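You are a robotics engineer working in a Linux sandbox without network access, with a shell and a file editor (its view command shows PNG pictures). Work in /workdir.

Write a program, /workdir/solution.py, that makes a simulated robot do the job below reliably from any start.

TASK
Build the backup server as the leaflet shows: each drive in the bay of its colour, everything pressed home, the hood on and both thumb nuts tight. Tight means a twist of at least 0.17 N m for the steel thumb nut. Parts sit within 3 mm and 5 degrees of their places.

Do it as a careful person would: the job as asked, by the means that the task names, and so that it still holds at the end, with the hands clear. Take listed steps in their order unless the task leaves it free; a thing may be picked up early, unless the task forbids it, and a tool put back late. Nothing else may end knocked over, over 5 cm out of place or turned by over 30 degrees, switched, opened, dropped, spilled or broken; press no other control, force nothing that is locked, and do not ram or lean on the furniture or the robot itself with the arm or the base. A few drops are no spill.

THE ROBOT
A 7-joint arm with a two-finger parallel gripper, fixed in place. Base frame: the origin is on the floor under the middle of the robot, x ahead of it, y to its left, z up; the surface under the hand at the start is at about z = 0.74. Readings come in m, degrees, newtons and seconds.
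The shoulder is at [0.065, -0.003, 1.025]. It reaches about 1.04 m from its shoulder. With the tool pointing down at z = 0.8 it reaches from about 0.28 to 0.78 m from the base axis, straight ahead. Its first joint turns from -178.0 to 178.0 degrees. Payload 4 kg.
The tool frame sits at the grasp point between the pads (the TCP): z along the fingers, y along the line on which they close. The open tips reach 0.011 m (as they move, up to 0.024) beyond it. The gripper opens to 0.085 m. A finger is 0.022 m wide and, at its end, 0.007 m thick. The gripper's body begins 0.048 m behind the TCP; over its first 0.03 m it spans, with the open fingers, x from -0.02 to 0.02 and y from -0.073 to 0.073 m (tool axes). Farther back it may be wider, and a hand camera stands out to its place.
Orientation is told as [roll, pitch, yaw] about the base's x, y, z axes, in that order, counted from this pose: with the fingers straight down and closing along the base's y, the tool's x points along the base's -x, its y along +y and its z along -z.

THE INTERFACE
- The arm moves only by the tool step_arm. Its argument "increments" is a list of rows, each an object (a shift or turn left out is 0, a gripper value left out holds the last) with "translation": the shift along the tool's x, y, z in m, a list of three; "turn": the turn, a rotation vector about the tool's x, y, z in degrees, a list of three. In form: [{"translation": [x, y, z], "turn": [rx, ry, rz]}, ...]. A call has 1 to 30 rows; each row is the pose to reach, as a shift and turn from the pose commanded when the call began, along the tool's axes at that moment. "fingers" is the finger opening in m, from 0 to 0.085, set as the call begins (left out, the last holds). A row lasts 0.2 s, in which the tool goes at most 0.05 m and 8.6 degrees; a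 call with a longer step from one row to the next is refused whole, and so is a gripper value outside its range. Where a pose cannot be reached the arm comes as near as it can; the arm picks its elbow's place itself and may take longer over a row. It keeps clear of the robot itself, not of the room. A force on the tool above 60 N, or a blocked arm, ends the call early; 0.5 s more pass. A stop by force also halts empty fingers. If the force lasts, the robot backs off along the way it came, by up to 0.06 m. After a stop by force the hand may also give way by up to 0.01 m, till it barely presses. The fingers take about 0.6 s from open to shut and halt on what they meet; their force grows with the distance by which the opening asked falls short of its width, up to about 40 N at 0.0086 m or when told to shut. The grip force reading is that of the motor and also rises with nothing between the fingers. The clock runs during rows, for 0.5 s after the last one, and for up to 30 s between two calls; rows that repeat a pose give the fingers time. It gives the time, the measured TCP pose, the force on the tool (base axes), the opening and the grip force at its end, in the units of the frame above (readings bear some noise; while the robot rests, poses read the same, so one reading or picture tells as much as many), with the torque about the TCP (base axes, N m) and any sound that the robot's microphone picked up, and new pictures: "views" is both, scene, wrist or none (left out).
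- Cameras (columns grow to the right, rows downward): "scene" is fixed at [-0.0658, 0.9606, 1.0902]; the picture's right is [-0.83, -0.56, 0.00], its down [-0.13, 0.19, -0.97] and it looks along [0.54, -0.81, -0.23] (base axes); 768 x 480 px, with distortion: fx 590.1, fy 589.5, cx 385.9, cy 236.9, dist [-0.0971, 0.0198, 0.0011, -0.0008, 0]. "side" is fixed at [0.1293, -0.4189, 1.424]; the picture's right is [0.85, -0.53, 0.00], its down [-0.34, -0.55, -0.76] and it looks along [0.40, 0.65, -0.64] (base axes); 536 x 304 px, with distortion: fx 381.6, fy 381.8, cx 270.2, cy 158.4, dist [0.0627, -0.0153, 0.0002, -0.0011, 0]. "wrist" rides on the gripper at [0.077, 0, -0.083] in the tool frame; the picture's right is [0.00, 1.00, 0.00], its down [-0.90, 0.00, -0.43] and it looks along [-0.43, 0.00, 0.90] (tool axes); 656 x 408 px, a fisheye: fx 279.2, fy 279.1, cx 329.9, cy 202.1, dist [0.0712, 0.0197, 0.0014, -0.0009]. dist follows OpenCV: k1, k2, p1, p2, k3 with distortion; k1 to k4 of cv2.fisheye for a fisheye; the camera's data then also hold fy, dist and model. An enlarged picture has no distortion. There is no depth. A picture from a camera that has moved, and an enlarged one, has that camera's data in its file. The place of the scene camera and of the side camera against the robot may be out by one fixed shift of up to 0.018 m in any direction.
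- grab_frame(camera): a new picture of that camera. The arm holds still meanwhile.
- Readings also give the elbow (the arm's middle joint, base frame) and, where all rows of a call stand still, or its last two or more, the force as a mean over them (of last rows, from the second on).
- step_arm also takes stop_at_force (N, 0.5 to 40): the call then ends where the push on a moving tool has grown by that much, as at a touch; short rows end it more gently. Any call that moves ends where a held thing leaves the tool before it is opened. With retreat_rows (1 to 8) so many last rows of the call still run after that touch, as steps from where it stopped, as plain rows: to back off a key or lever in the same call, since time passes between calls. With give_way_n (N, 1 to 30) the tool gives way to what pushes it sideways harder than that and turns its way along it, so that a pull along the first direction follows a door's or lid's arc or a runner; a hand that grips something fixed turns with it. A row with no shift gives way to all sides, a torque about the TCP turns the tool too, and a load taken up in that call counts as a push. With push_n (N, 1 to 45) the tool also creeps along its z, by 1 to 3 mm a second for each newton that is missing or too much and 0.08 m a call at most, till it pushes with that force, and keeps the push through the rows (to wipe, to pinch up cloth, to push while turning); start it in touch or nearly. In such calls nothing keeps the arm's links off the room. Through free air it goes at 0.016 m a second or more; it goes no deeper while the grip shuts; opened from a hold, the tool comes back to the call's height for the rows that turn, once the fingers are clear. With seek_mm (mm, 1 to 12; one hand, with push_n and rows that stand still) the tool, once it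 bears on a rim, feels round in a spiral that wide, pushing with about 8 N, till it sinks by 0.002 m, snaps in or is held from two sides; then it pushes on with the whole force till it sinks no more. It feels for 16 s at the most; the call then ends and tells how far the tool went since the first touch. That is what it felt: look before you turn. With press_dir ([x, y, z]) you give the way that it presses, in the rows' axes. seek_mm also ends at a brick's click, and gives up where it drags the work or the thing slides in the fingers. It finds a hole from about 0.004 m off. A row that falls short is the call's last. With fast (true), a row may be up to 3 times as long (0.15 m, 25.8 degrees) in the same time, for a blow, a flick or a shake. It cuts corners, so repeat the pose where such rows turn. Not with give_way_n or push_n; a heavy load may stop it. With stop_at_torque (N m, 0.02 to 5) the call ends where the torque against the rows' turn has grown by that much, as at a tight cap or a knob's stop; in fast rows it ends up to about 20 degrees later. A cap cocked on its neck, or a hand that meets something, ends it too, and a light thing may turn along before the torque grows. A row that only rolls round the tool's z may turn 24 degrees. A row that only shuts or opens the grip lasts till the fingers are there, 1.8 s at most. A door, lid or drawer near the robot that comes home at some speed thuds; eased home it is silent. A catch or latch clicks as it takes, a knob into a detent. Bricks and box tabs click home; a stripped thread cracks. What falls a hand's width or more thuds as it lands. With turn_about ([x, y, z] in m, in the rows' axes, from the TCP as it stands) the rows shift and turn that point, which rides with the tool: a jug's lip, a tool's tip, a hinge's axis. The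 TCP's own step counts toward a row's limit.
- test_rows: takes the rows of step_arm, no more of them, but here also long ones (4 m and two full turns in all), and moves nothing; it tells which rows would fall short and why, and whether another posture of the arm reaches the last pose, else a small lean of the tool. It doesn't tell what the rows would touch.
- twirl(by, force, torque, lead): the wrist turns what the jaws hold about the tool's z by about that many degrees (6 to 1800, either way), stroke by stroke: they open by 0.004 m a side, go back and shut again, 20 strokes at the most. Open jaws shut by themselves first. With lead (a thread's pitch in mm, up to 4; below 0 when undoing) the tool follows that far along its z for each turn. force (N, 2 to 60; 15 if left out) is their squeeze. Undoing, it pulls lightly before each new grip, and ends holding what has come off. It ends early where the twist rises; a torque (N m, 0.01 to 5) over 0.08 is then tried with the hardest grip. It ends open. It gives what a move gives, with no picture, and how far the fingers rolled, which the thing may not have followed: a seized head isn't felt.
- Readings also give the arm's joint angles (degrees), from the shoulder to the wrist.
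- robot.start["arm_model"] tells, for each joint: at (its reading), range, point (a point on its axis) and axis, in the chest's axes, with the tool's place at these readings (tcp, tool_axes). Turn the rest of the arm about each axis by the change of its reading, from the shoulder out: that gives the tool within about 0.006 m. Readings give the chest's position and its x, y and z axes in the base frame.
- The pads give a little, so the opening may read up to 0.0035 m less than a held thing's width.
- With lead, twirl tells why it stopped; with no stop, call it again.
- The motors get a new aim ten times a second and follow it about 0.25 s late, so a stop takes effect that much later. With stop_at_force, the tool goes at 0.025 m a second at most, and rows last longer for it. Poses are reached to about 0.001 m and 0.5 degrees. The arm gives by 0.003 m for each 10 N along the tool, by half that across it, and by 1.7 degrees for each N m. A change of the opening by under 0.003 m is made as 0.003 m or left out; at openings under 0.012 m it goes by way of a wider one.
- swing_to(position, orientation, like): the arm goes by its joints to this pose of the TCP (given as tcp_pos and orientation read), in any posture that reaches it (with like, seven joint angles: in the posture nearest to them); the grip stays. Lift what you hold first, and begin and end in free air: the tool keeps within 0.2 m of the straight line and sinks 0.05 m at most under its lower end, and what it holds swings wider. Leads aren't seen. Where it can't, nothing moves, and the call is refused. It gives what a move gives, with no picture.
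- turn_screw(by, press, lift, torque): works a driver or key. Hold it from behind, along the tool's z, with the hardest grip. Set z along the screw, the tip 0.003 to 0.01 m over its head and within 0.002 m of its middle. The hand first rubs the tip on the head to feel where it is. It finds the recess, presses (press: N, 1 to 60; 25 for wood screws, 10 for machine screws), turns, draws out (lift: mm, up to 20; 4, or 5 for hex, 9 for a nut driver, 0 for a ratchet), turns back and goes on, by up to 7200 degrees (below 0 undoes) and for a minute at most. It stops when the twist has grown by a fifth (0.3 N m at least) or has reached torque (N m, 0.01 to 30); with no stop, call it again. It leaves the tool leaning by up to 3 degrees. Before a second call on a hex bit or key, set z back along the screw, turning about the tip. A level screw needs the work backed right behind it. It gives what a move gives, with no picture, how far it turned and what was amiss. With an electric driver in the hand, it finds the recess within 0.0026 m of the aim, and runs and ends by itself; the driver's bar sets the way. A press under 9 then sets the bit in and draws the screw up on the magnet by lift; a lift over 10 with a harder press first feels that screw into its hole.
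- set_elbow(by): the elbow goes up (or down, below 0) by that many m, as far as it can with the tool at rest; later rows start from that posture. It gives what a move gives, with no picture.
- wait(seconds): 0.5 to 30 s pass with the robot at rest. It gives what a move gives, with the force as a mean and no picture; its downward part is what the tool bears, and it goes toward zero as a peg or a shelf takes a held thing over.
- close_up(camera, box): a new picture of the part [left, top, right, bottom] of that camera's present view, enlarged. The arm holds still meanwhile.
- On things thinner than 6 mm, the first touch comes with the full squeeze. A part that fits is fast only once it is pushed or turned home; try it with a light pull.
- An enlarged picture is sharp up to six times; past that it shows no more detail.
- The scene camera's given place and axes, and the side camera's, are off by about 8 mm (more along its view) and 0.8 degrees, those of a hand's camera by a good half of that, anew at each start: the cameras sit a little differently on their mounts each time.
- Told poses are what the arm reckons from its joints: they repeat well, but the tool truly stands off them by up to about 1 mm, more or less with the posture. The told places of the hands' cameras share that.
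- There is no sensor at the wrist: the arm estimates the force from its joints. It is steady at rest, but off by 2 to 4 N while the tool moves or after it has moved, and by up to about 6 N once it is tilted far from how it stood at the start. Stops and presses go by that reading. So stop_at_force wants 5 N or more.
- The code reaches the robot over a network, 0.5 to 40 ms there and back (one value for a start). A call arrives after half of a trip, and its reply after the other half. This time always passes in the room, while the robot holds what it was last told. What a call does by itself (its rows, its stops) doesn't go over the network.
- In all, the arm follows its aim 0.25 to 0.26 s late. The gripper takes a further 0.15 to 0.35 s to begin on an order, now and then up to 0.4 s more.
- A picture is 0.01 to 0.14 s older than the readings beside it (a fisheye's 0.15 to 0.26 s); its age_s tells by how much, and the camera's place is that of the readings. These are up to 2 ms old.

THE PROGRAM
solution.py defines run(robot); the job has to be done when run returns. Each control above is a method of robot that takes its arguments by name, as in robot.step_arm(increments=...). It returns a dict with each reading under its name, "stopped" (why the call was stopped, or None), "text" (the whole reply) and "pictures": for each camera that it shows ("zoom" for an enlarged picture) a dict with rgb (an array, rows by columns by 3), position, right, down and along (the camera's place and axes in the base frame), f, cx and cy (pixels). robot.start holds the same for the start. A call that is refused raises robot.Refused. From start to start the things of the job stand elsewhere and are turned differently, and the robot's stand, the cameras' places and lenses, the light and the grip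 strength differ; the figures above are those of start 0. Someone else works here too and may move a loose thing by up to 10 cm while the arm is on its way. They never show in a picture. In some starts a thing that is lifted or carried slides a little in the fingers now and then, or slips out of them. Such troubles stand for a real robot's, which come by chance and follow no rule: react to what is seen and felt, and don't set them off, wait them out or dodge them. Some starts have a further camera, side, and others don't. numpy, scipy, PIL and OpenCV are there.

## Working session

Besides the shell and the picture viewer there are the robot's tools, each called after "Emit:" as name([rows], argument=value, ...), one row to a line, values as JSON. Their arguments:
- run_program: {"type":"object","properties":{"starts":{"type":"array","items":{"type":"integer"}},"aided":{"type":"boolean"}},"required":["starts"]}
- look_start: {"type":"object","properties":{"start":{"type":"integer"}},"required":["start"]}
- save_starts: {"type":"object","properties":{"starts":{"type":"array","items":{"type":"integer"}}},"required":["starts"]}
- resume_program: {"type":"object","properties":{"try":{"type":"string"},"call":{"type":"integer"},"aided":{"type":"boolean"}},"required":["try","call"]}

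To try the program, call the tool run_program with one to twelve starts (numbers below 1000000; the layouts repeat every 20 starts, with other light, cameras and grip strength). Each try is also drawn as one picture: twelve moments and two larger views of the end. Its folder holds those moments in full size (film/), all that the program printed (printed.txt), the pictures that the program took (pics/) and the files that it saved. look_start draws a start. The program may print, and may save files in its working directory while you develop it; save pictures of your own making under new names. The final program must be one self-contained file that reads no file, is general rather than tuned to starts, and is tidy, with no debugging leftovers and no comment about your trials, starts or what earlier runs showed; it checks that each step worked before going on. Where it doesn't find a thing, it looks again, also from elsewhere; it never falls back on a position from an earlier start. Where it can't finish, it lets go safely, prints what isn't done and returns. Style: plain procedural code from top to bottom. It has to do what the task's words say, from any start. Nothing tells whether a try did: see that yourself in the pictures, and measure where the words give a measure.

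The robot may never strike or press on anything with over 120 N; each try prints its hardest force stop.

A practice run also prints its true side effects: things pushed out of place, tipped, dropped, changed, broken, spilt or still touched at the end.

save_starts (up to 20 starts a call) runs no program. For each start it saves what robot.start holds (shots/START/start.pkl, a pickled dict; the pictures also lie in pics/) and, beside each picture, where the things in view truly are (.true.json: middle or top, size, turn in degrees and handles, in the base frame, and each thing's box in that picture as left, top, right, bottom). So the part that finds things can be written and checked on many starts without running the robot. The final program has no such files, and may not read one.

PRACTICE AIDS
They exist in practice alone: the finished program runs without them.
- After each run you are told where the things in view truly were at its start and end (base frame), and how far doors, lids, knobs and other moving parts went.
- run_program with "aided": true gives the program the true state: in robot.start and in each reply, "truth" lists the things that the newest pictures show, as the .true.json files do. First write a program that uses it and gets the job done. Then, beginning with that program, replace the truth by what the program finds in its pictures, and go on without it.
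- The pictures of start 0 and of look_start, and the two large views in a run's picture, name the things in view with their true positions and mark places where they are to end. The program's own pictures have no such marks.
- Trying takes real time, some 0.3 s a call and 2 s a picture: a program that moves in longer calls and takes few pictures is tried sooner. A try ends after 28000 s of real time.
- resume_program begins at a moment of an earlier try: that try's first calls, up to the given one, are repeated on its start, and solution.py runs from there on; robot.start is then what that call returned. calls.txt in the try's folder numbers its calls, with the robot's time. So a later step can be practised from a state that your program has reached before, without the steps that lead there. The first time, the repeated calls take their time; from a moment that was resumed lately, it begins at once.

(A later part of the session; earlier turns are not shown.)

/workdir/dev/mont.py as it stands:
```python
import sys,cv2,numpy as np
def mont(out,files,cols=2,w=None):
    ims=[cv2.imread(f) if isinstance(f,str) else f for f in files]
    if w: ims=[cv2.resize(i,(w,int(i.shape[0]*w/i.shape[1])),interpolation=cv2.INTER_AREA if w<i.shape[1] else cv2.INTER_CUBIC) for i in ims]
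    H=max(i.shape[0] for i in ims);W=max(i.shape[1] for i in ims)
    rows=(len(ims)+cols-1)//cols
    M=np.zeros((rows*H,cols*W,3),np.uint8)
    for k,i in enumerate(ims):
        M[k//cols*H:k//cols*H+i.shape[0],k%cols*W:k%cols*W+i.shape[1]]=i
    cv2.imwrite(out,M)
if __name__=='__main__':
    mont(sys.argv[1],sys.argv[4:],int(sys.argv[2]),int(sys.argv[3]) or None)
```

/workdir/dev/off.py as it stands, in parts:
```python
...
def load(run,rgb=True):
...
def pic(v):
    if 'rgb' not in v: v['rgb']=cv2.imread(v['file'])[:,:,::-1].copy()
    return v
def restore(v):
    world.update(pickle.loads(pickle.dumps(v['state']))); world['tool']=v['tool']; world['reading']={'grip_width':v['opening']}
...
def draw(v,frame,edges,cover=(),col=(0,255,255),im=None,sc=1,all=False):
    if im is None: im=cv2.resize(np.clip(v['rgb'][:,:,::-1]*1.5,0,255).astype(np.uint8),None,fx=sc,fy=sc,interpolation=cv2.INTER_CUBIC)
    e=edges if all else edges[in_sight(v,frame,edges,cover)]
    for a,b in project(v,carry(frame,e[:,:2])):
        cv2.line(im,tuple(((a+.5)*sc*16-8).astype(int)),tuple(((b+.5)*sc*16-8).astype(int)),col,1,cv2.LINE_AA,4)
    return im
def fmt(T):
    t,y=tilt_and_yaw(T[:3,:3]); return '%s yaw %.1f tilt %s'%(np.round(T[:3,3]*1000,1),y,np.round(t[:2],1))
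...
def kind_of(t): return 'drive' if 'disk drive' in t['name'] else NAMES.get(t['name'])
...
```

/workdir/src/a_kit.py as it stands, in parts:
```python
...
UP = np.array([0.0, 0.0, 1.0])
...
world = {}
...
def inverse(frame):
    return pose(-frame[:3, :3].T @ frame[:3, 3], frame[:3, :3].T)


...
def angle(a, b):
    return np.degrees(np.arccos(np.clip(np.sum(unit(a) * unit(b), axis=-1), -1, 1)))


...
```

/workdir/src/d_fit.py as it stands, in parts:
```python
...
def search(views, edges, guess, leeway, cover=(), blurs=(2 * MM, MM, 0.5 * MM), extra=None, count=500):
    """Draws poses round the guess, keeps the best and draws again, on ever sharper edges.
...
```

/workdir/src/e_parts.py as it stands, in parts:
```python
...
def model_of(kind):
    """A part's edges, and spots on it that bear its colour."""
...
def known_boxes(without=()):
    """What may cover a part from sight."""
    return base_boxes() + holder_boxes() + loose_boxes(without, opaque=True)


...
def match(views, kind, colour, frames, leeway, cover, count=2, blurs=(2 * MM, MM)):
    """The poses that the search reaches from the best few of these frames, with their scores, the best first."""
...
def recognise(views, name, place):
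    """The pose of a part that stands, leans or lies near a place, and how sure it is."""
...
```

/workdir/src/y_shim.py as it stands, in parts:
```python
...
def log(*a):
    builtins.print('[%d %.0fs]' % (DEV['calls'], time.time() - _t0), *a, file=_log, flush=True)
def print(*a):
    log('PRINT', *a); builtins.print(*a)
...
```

```bash
cd /workdir && cat > dev/sum.py <<'E'
import re,sys,glob
for f in sys.argv[1:]:
    print('##',f)
    for block in open(f+'/log.txt').read().split('=== INSTALL ')[1:]:
        name=block.split('\n')[0]; out=[]
        for l in block.split('\n'):
            m=re.match(r'\[(\d+) \d+s\] (.*)',l)
            if not m: continue
            c,t=m.groups()
            if t.startswith('=== DROPPED'): out=['DROP@%s %s'%(c,'src' if 'source' in t else 'seat')]
            elif 'left the tool' in t: out.append('SLIP@'+c)
            elif t.startswith('RECOGNISE'):
                s=re.search(r' (\d\.\d\d) ',t).group(1); e=re.search(r'ERR \[(.*?)\].*tilt (\S+)',t)
                d=sum(float(x)**2 for x in e.group(1).split())**.5 if e else -1
                out.append('R%s/%.0f%s'%(s[1:] if s[0]=='0' else '1.',d,'' if not e or e.group(2)=='0/0' or d>8 else '('+e.group(2)+')'))
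            elif t.startswith('PLAN'): out.append('noplan' if ' None ' in t[:len(name)+12] else 'P'+re.search(r"'w (\d+)",t).group(1)+('' if "'None')" in t else 'via'))
            elif t.startswith('TAKE_STOCK'): out.append('S')
            elif t.startswith('STILL_THERE') and 'False' in t: out.append('!still')
            elif t.startswith('PICK_UP') and 'FAILED' in t: out.append('!pick@'+c)
            elif t.startswith(('BRING','SET_DOWN')) and 'FAILED' in t: out.append('!'+t[:5].lower()+'@'+c)
            elif t.startswith('INSERT'): out.append('!ins@'+c if 'FAILED' in t else 'I*' if 'fast True' in t else 'I')
            elif t.startswith('PRESS_ON'): out.append('press')
            elif t.startswith('TIGHTEN'): out.append('T' if 'True' in t else '!T')
            elif t.startswith('CHECK_SEAT') and 'True' in t:
                e=re.search(r'h (\S+) ERR \[(.*?)\].*tilt (\S+)',t)
                if e: out.append('h%s%s'%(e.group(1),'' if sum(float(x)**2 for x in e.group(2).split())<6 and float(e.group(3).split('/')[1])<4 else '[%s|%s]'%(','.join('%.0f'%float(x) for x in e.group(2).split()),e.group(3))))
            elif t.startswith('=== FAILED'): out.append('FAILED@'+c)
            elif 'above 60' in t or 'blocked' in t or re.search(r'force.* \d+ ?N',t): out.append('FORCE@'+c)
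        s=' '.join(out)
        if not re.fullmatch(r'R\S+ P\d+ I\*? (h\S+ )?(T )?h-?[01]\.\d',s): print(' ',name[:8]+':',s[:420])
E
python dev/sum.py runs/022_start47 runs/022_start48 runs/022_start52 runs/022_start53
```

```text
## runs/022_start47
  far memo: DROP@52 seat R.85/3(74/90) noplan S R.43/358 R.47/381 S R.44/361 R.49/458 R.42/366 R.82/2(7/0) noplan S R.37/358 R.46/361 R.54/453 R.41/453 S R.45/364 R.40/362 R.42/420 R.43/454 S R.46/462 R.42/368 R.44/361 R.40/405 FAILED@234
  near mem: DROP@249 src R1./0 P4 I* h-0.3
  boot sti: DROP@292 src R.98/0 P9 I* h-0.2
  heat sin: DROP@335 seat R.86/0(72/69) P32via R.91/2(98/90) P40via !still !pick@367 R.92/1(90/90) P40via R.87/1 P40 !still !pick@397 R.98/0 P40 I* h1.4
  fan: DROP@437 src R1./1 P20 I h-1.0
  filter: DROP@479 src R1./1 P6 I h-0.5
  blue dri: DROP@522 seat h1.4 press h1.2 press h0.1
  green dr: DROP@564 seat R.49/72 S R.72/27 P15 !still !pick@606 R.89/1(114/113) P15via R.98/1(90/90) P15 I* h-0.6
  yellow d: DROP@667 src R1./1 P15 I* h-0.2
  orange d: DROP@710 seat R.84/20 P70 !still !pick@724 R.80/25 P70 !still !pick@732 R.97/1(93/88) P15 I* h-0.4
  red driv: DROP@773 seat R.94/1(172/9) P70 I* h-0.1
  near nut: DROP@843 src R.73/1 P23 I h5.9 T h-0.6
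  far nut: DROP@899 seat h5.7 T h0.1
## runs/022_start48
  far memo: DROP@50 seat h4.5[1,0,-1|4/4] FORCE@61 press R.83/1(90/90) noplan S R.42/363 S R.39/367 R.41/383 R.55/26 S R.39/362 R.35/366 R.37/453 R.39/456 FAILED@162
  near mem: DROP@178 seat R.76/3(7/0) P4 I R1./1(0/1) P4 !pick@221 R1./1 P4 !pick@236 R1./1 P4 !pick@251 R1./1 P4 !pick@266 R1./1 P4 !pick@281 R1./1 P4 !pick@296 R1./1 P4 !pick@311 R1./1 P4 !pick@326 R1./1 P4 !pick@341 FAILED@345
  boot sti: DROP@360 src R.91/0 P9 I* h0.4
  heat sin: DROP@437 seat h0.8 press h0.1
  fan: DROP@470 seat h6.2 press h-0.5
  filter: DROP@503 seat R.93/1(50/50) P6via R.96/0 P6 I h-0.7
  blue dri: DROP@567 seat h1.3 press h0.8
  green dr: DROP@600 seat R.92/1(116/64) P15 I* h-0.8
  yellow d: DROP@647 src R1./0 P15 SLIP@661 !pick@663 R1./0 P15 I* h-0.6
  orange d: DROP@704 seat h1.1 press h-0.4
  red driv: DROP@737 seat h0.4 press h-0.4
  near nut: DROP@793 src R.99/0 P23 I h5.7 T h-1.5
  far nut: DROP@848 src R1./1 P23 I h6.3 T h0.0
## runs/022_start52
  far memo: DROP@50 seat R.81/2(89/90) noplan S R.41/399 S R.47/413 R.38/399 R.39/401 R.45/396 R.79/3(4/0) noplan S R.49/400 R.40/401 R.39/416 R.40/488 S R.41/400 R.47/399 R.39/401 R.40/415 R.36/410 S R.44/403 R.39/463 R.39/408 R.37/428 FAILED@236
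  near mem: DROP@252 seat h1.5[1,0,-3|4/9] press h5.0[1,0,5|1/9] press h2.6[1,0,2|2/9]
  boot sti: DROP@293 src R.98/1 P9 I* h-0.4
  heat sin: DROP@337 seat R.83/3(98/90) P32via !still !pick@351 R.87/6(98/90) P32via !still !pick@359 R.89/4(97/90) P32via R.72/12 R.69/4(95/90) R.98/1(90/90) P40via !still !pick@394 R.98/1(90/90) P40via R.63/2(101/180) R.63/3(102/180) P32via !still !pick@423 R.73/2(101/180) P32via !still !pick@431 R.67/8(88/180) R.56/1(0/180) R.66/15 S R.66/6(100/180) R.62/5(101/180) P32via !still !pick@481 R.60/11 R.64/6(87/180) R.67/2(101/180
  fan: DROP@555 seat R.95/2(8/9) P20 I h-0.3
  filter: DROP@602 seat h-0.4[-2,-3,-15|1/5]
  blue dri: DROP@624 seat h0.9 press h0.6
  green dr: DROP@657 seat R.90/1(6/6) P70 I* h-0.6
  yellow d: DROP@703 seat R.97/2(9/9) P70 I* h-0.1
  orange d: DROP@749 seat R.98/1(44/44) P15 I* h-0.3
  red driv: DROP@796 seat R.99/2(19/19) P15 I* h0.1
  near nut: DROP@866 seat h5.0 T h-0.7
  far nut: DROP@901 seat R.67/183 R.61/181 R.37/166 S R.56/61 R.52/58 R.56/430 R.55/426 R.74/451 noplan S R.52/479 R.58/473 R.51/476 R.53/427 R.49/87 S R.04/98 R.52/429 R.52/471 R.55/432 R.51/426 S R.53/82 FAILED@1081
## runs/022_start53
  far memo: DROP@49 src R1./1 P4 I* h-0.4
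  near mem: DROP@93 seat R.72/18 R.73/26 P4 !pick@116 R.68/10 R.54/19 S R.40/460 R.51/21 R.65/10 R.74/16 noplan S R.43/461 R.38/459 R.41/464 R.65/41 R.66/19 R.64/24 R.10/307 S R.48/461 R.40/460 R.41/461 R.39/530 S R.45/464 R.45/461 R.39/459 R.53/464 R.10/303 FAILED@286
  boot sti: DROP@302 seat R.10/92 S R.90/1(90/90) noplan S R.79/2(89/90) noplan S R.82/1(90/90) noplan S R.90/1(90/90) noplan S R.81/2(90/90) noplan S R.91/1(90/90) noplan S R.91/1(90/90) noplan FAILED@489
  heat sin: DROP@659 src FAILED@661
  fan: DROP@677 seat R1./0 P20 I h-0.7
  filter: DROP@723 seat R.91/0(68/69) P6via R.88/1(90/90) P6via R1./1 P6 I h0.1
  blue dri: DROP@804 seat R.88/0(90/90) P70via R.98/0(90/90) P70 I h0.5[-1,1,1|0/180] press h1.5[0,0,2|0/180] press h-0.5[-0,0,-0|0/180]
  green dr: DROP@889 src R1./1 P15 I* h-0.5
  yellow d: DROP@932 seat h0.9 press h-0.3
  orange d: DROP@965 seat R.93/1(154/26) P70 I* h-0.2
  red driv: DROP@1012 seat R.96/2(142/38) noplan S R.63/4(39/38) R.92/1(142/38) P70 I* h-0.2
  hood: R.96/1 P16 !ins@1100 R1./0 P16 FORCE@1122 I h14.3[-2,2,-0|2/1] press R.98/2(0/2) P16 FORCE@1164 I h12.9[3,1,-3|3/1] press R.95/2(0/2) P16 FORCE@1206 I R.86/4(0/3) P16 I R.96/1(0/1) P16 I FAILED@1263
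  near nut: DROP@1300 src R1./1 P23 !ins@1327 R.98/1 P23 !ins@1357 R1./1 noplan S R.98/1 P23 !ins@1409 R.99/1 P23 !ins@1439 FAILED@1444
  far nut: DROP@1459 seat R.67/124 R.83/125 noplan S R.52/121 R.61/180 R.61/185 R.61/219 R.53/666 R.50/655 S R.58/82 R.65/85 R.51/123 R.74/225 P23 !pick@1559 S R.49/122 R.61/183 R.67/195 R.57/220 R.44/684 R.54/589 S R.52/120 R.60/222 R.58/243 R.54/241 R.59/680 R.55/683 R.44/635 S R.53/108 R.73/222 P23 !pick@1692 FAILED@1692
```

```bash
cd /workdir && awk -F'[][ ]' '$2>=56 && $2<=64' runs/022_start48/log.txt | grep -v -E "PIC |CLOSEST" | cut -c1-330; echo; awk -F'[][ ]' '$2>=1118 && $2<=1124' runs/022_start53/log.txt | grep -v -E "PIC |CLOSEST" | cut -c1-330; echo; grep -h -A3 "push_n=45" runs/020*/log.txt runs/022*/log.txt | grep -E "push_n=45|increme=4 t" | cut -c1-200 | sed -E 's/J \[.*\] //' | head -30
```

```text
[56 160s] FOLLOW_BASE [560.2 230.2 748. ] y-0.0 t[-0. -0.] ERR [0.2 0.2 0. ] dyaw -0.0 tilt 0/0 
[56 161s] CHECK_SEAT far memory True h 4.5 ERR [ 0.7  0.5 -0.7] dyaw -0.6 tilt 4/4 
[57 163s]    step_ increme=2 fingers=0.0 t137 [570.4 254.2 995.3] [-13.9, -0.9, -119.1] F [0.2, -0.3, 0.7] w0.0 J [26, 46, 14, 47, -20, 97, 45]  
[58 166s]    step_ increme=13 t140 [529.9 282.  959. ] [-0.1, 0.0, -179.6] F [0.5, 0.2, 0.7] w0.0 J [48, 38, 31, 72, -20, 75, -16]  
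[59 170s]    step_ increme=4 stop_at=12.0 t145 [529.5 281.1 849.9] [-0.1, -0.1, -179.6] F [-0.2, 0.6, 0.3] w0.0 J [47, 45, 29, 82, -24, 60, -12]  
[60 172s]    step_ increme=6 stop_at=8.0 t147 [531.3 281.1 837.3] [-0.1, -0.1, -179.6] F [-0.7, 0.3, 2.3] w0.0 J [47, 46, 29, 82, -24, 58, -12] stopped in row 6: the force on the tool changed by as much as was aske 
[61 177s]    step_ increme=10 push_n=45.0 t149 [531.2 286.4 814.3] [-0.5, 1.1, -179.4] F [0.2, -0.5, 2.8] w0.0 J [47, 47, 28, 84, -25, 54, -12] stopped in row 8: the force on the tool passed its limit at 141 N (the 
[62 180s]    step_ increme=4 t150 [531.5 286.5 814.2] [-0.6, 1.0, -179.4] F [-1.3, -1.5, 9.7] w0.0 J [47, 47, 28, 84, -25, 54, -12]  
[63 184s]    step_ increme=6 push_n=2.0 t152 [531.4 286.6 814.3] [-0.5, 1.0, -179.4] F [1.0, -0.1, 0.8] w0.0 J [47, 47, 28, 84, -25, 54, -12]  
[64 186s]    step_ increme=4 t153 [531.5 286.3 843.5] [-0.6, 1.2, -179.4] F [0.9, 0.0, 0.3] w0.0 J [47, 45, 28, 83, -24, 57, -13]  
[64 186s] PRESS_ON_TOP far memory 

[1118 3231s]    step_ increme=2 stop_at=12.0 t2701 [ 559.3  224.7 1061.9] [0.2, 14.9, -89.7] F [-0.7, 1.1, -6.5] w15.9 J [25, 30, 16, 67, -23, 82, 82]  
[1119 3239s]    step_ increme=30 stop_at=7.0 t2708 [558.7 225.9 943.7] [0.1, 15.3, -90.3] F [-0.8, 0.5, -9.1] w15.9 J [25, 34, 15, 82, -26, 64, 88]  
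[1120 3242s]    step_ increme=7 stop_at=7.0 t2709 [559.6 225.9 936.1] [0.0, 15.3, -89.9] F [-0.8, 0.2, -4.4] w15.9 J [25, 34, 14, 82, -26, 63, 89] stopped in row 5: the force on the tool changed by as much as was aske 
[1121 3291s]    step_ increme=10 push_n=8.0 seek_mm=4.0 t2726 [560.6 222.5 934.8] [-0.3, 15.4, -90.7] F [0.4, 2.8, -1.8] w15.9 J [23, 35, 13, 82, -25, 63, 88]  ['the tool went since the first touch: [0.0017, -0.0031, -0.0012]']
[1122 3298s]    step_ increme=10 push_n=40.0 give_wa=2.0 t2730 [561.7 221.4 929.6] [-1.3, 12.7, -90.3] F [-2.5, 1.1, -2.5] w15.6 J [24, 36, 13, 80, -22, 65, 86] stopped in row 10: the force on the tool passed its limit at 85 N (the 
[1123 3302s]    step_ increme=6 push_n=2.0 give_wa=2.0 t2731 [562.  221.7 929.6] [-1.3, 12.6, -90.3] F [-2.1, 0.1, -2.6] w15.6 J [24, 36, 13, 80, -22, 65, 86]  
[1123 3302s] INSERT hood True fast False [ 2.5 -3.9  8.8] 
[1124 3307s]    step_ increme=2 fingers=0.0216 t2734 [562.  221.7 929.6] [-1.3, 12.6, -90.3] F [-0.2, -0.5, -1.7] w21.9 J [24, 36, 13, 80, -22, 65, 86]  

[542 1670s]    step_ increme=10 push_n=45.0 t1299 [539.2 247.5 901.6] [-0.2, 0.1, -180.0] F [-11.9, -7.4, 44.7] w0.0  ['heard: snap']
[544 1674s]    step_ increme=4 t1302 [539.4 247.1 931.4] [-0.1, 0.0, 180.0] F [1.1, 0.5, -1.6] w0.0  
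[61 177s]    step_ increme=10 push_n=45.0 t149 [531.2 286.4 814.3] [-0.5, 1.1, -179.4] F [0.2, -0.5, 2.8] w0.0 stopped in row 8: the force on the tool passed its limit
[62 180s]    step_ increme=4 t150 [531.5 286.5 814.2] [-0.6, 1.0, -179.4] F [-1.3, -1.5, 9.7] w0.0  
[64 186s]    step_ increme=4 t153 [531.5 286.3 843.5] [-0.6, 1.2, -179.4] F [0.9, 0.0, 0.3] w0.0  
[448 1278s]    step_ increme=10 push_n=45.0 t1040 [516.1 200.9 834.1] [-0.1, 0.2, -179.9] F [-13.1, -6.0, 46.5] w0.0  ['heard: snap']
[450 1286s]    step_ increme=4 t1043 [516.  201.  864.4] [0.0, -0.1, -179.9] F [0.0, 0.4, 0.2] w0.0  
[481 1354s]    step_ increme=10 push_n=45.0 t1102 [578.1 161.7 862.1] [0.0, 0.2, 179.4] F [-16.4, -4.9, 44.2] w0.0  
[483 1361s]    step_ increme=4 t1106 [580.3 161.5 892.7] [-0.1, -0.1, 179.4] F [0.0, 0.4, 0.9] w0.0  
[578 1602s]    step_ increme=10 push_n=45.0 t1305 [590.1 197.4 902.1] [-0.3, 0.6, -179.9] F [-12.2, -6.3, 45.0] w0.0  ['heard: snap']
[580 1609s]    step_ increme=4 t1308 [590.6 197.4 932.2] [-0.2, 0.3, -179.9] F [-0.4, -0.9, -0.3] w0.0  
[715 1926s]    step_ increme=10 push_n=45.0 t1590 [590.1 296.1 902.3] [-0.5, 0.6, -179.8] F [-11.5, -8.7, 45.0] w0.0  ['heard: snap']
[717 1933s]    step_ increme=4 t1593 [590.2 296.4 933.5] [-0.2, 0.4, -179.8] F [-0.1, -0.4, 0.9] w0.0  
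[748 2013s]    step_ increme=10 push_n=45.0 t1661 [589.9 329.4 902.3] [-0.8, 0.5, -180.0] F [-12.6, -7.7, 46.0] w0.0  ['heard: snap']
[750 2019s]    step_ increme=4 t1664 [590.6 330.2 932.8] [-0.3, 0.3, -180.0] F [-1.8, 0.5, 0.4] w0.0  
[263 935s]    step_ increme=10 push_n=45.0 t670 [507.8 234.3 831.2] [-0.9, -0.1, 91.6] F [-9.3, -4.2, 45.1] w0.0  ['heard: snap']
[265 941s]    step_ increme=4 t673 [506.4 230.9 862.8] [-0.4, -0.2, 91.5] F [-0.4, -0.5, -1.1] w0.0  
[635 1995s]    step_ increme=10 push_n=45.0 t1592 [589.2 145.6 901.6] [-0.1, 0.3, 179.5] F [-12.1, -2.9, 44.3] w0.0  ['heard: snap']
[637 2002s]    step_ increme=4 t1594 [589.3 146.  932.1] [0.1, 0.1, 179.5] F [-0.8, 0.9, -1.8] w0.0  
[858 2521s]    step_ increme=10 push_n=45.0 t2080 [587.6 197.4 901.8] [-0.7, 0.5, -179.8] F [-12.8, -2.6, 45.0] w0.0  
[859 2523s]    step_ increme=4 t2081 [587.8 197.2 901.7] [-0.7, 0.5, -179.8] F [-14.6, -3.4, 51.0] w0.0  
[861 2527s]    step_ increme=4 t2084 [587.4 197.3 930.1] [-0.2, 0.2, -179.9] F [-0.4, 0.3, -3.4] w0.0  
[943 2666s]    step_ increme=10 push_n=45.0 t2251 [590.3 263.3 901.7] [-0.1, 0.4, 179.7] F [-9.9, -5.1, 44.9] w0.0  ['heard: snap']
[945 2671s]    step_ increme=4 t2254 [589.5 263.2 930. ] [0.3, 0.2, 179.7] F [0.7, 0.2, -3.5] w0.0  
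[1133 3329s]    step_ increme=10 push_n=45.0 t2753 [560.9 229.  954.7] [-0.9, 0.9, -179.8] F [-11.4, 0.3, 45.2] w0.0  
[1135 3335s]    step_ increme=4 t2756 [560.5 229.  982.1] [-0.1, 0.2, -179.9] F [0.6, -0.7, -3.2] w0.0  
[1175 3502s]    step_ increme=10 push_n=45.0 t2879 [558.5 227.8 955.4] [-0.9, 0.3, -179.9] F [-12.3, -7.2, 44.4] w0.0  
[1177 3507s]    step_ increme=4 t2882 [559.3 229.1 983.6] [-0.2, 0.0, -179.8] F [-0.9, 1.5, -2.9] w0.0  
```

```bash
cd /workdir && grep -E "RECOGNISE (far memory|boot stick|near memory)" runs/022_start{47,48,52,53}/log.txt | awk '$6>0.7' | grep -v " t\[0. 0.\]" | cut -c10-170 | head -20; cat > dev/r1.py <<'E'
exec(open('/workdir/dev/off.py').read())
def case(run,call):
    V=load(run,False); i=[k for k,v in enumerate(V) if v['call']==call][0]
    views=[pic(V[i-1]),pic(V[i])]; restore(views[1]); return views,V[i]['args'][0]
def sheet(items,f='v/s.png',size=400):
    ims=[cv2.resize(im,(size,size)) for im in items]; n=4
    ims+=[np.zeros_like(ims[0])]*(-len(ims)%n)
    cv2.imwrite(f,np.vstack([np.hstack(ims[k:k+n]) for k in range(0,len(ims),n)]))
def terr(views,name,fr):
    k=world['parts'][name]['kind']; ts=[t for t in views[1]['truth'] if kind_of(t)==k and (k!='drive' or name.split()[0] in t['name'])]
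    if not ts: return 'unseen'
    t=min(ts,key=lambda t:np.linalg.norm(fr[:3,3]-t['centre']))
    return 'err %s tilt %.0f/%s yaw %s'%(np.round((fr[:3,3]-t['centre'])*1000,1),angle(fr[:3,2],UP),t['tilt'],t['yaw'])
if __name__=='__main__':
    ims=[]; out={}
    for a in sys.argv[1:]:
        run,call,name=a.split(':'); views,place=case('runs/'+run,int(call))
        fr,s=recognise(views,name,place); print(a,'%.2f'%s,fmt(inverse(world['base'])@fr),terr(views,name,fr),flush=True)
        out[a]=fr
        ims+=[draw(v,fr,model_of(world['parts'][name]['kind'])[0],known_boxes([name])) for v in views]
    sheet(ims); old=pickle.load(open('v/fits.pkl','rb')) if os.path.exists('v/fits.pkl') else {}; old.update(out); pickle.dump(old,open('v/fits.pkl','wb'))
E
```

```text
start47/log.txt:[62 200s] RECOGNISE far memory 0.85 [477.5 343.  785.4] y175.4 t[ 6.1 73.5] ERR [ 0.5  0.  -2.6] dyaw 0.4 tilt 74/90 
start47/log.txt:[124 439s] RECOGNISE far memory 0.82 [383.4 499.7 764.6] y-0.1 t[-1.7  7.2] ERR [-1.6 -0.3  1.6] dyaw -0.1 tilt 7/0 
start48/log.txt:[72 202s] RECOGNISE far memory 0.83 [519.  286.8 786.9] y177.4 t[ -3.4 -90.3] ERR [ 0.   0.8 -1.1] dyaw -0.6 tilt 90/90 
start48/log.txt:[188 626s] RECOGNISE near memory 0.76 [506.6 290.5 803.2] y-2.6 t[-6.3  2.1] ERR [ 0.6 -2.5 -1.8] dyaw -0.6 tilt 7/0 
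start52/log.txt:[60 187s] RECOGNISE far memory 0.81 [531.4 256.  788.8] y-168.8 t[-15.6  87.1] ERR [1.4 1.  0.8] dyaw 1.2 tilt 89/90 
start52/log.txt:[122 425s] RECOGNISE far memory 0.79 [386.4 400.9 760.7] y-178.4 t[ 3.8 -0.6] ERR [ 1.4  0.9 -2.3] dyaw 1.6 tilt 4/0 
start53/log.txt:[103 305s] RECOGNISE near memory 0.72 [526.7 280.7 810.9] y-179.9 t[ -0.6 -27.9] ERR [-2.3 -1.3 17.9] dyaw -2.7 tilt 152/2 (5s)
start53/log.txt:[107 317s] RECOGNISE near memory 0.73 [527.8 281.2 819. ] y1.3 t[-31.7   1.5] ERR [-1.2 -0.8 26. ] dyaw -6.9 tilt 148/2 
start53/log.txt:[338 1100s] RECOGNISE boot stick 0.90 [516.2  62.2 752.1] y-75.4 t[-86.5 -25.2] ERR [-0.8  0.2  0.1] dyaw -1.4 tilt 90/90 
start53/log.txt:[364 1200s] RECOGNISE boot stick 0.79 [516.3  62.3 753.6] y107.6 t[-85.8 -24.3] ERR [-0.7  0.3  1.6] dyaw 1.6 tilt 89/90 
start53/log.txt:[390 1305s] RECOGNISE boot stick 0.82 [516.2  62.3 752. ] y-75.7 t[-86.7 -24.5] ERR [-0.8  0.3  0. ] dyaw -1.7 tilt 90/90 
start53/log.txt:[412 1402s] RECOGNISE boot stick 0.90 [516.4  62.4 752.8] y104.2 t[-86.5 -25. ] ERR [-0.6  0.4  0.8] dyaw -1.8 tilt 90/90 
start53/log.txt:[434 1498s] RECOGNISE boot stick 0.81 [516.5  62.4 753.5] y107.7 t[-86.7 -24. ] ERR [-0.5  0.4  1.5] dyaw 1.7 tilt 90/90 
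start53/log.txt:[456 1598s] RECOGNISE boot stick 0.91 [516.1  62.2 752.7] y104.5 t[-86.6 -25. ] ERR [-0.9  0.2  0.7] dyaw -1.5 tilt 90/90 
start53/log.txt:[489 1684s] RECOGNISE boot stick 0.91 [516.3  62.1 752.3] y105.1 t[-86.6 -25.4] ERR [-0.7  0.1  0.3] dyaw -0.9 tilt 90/90 
```

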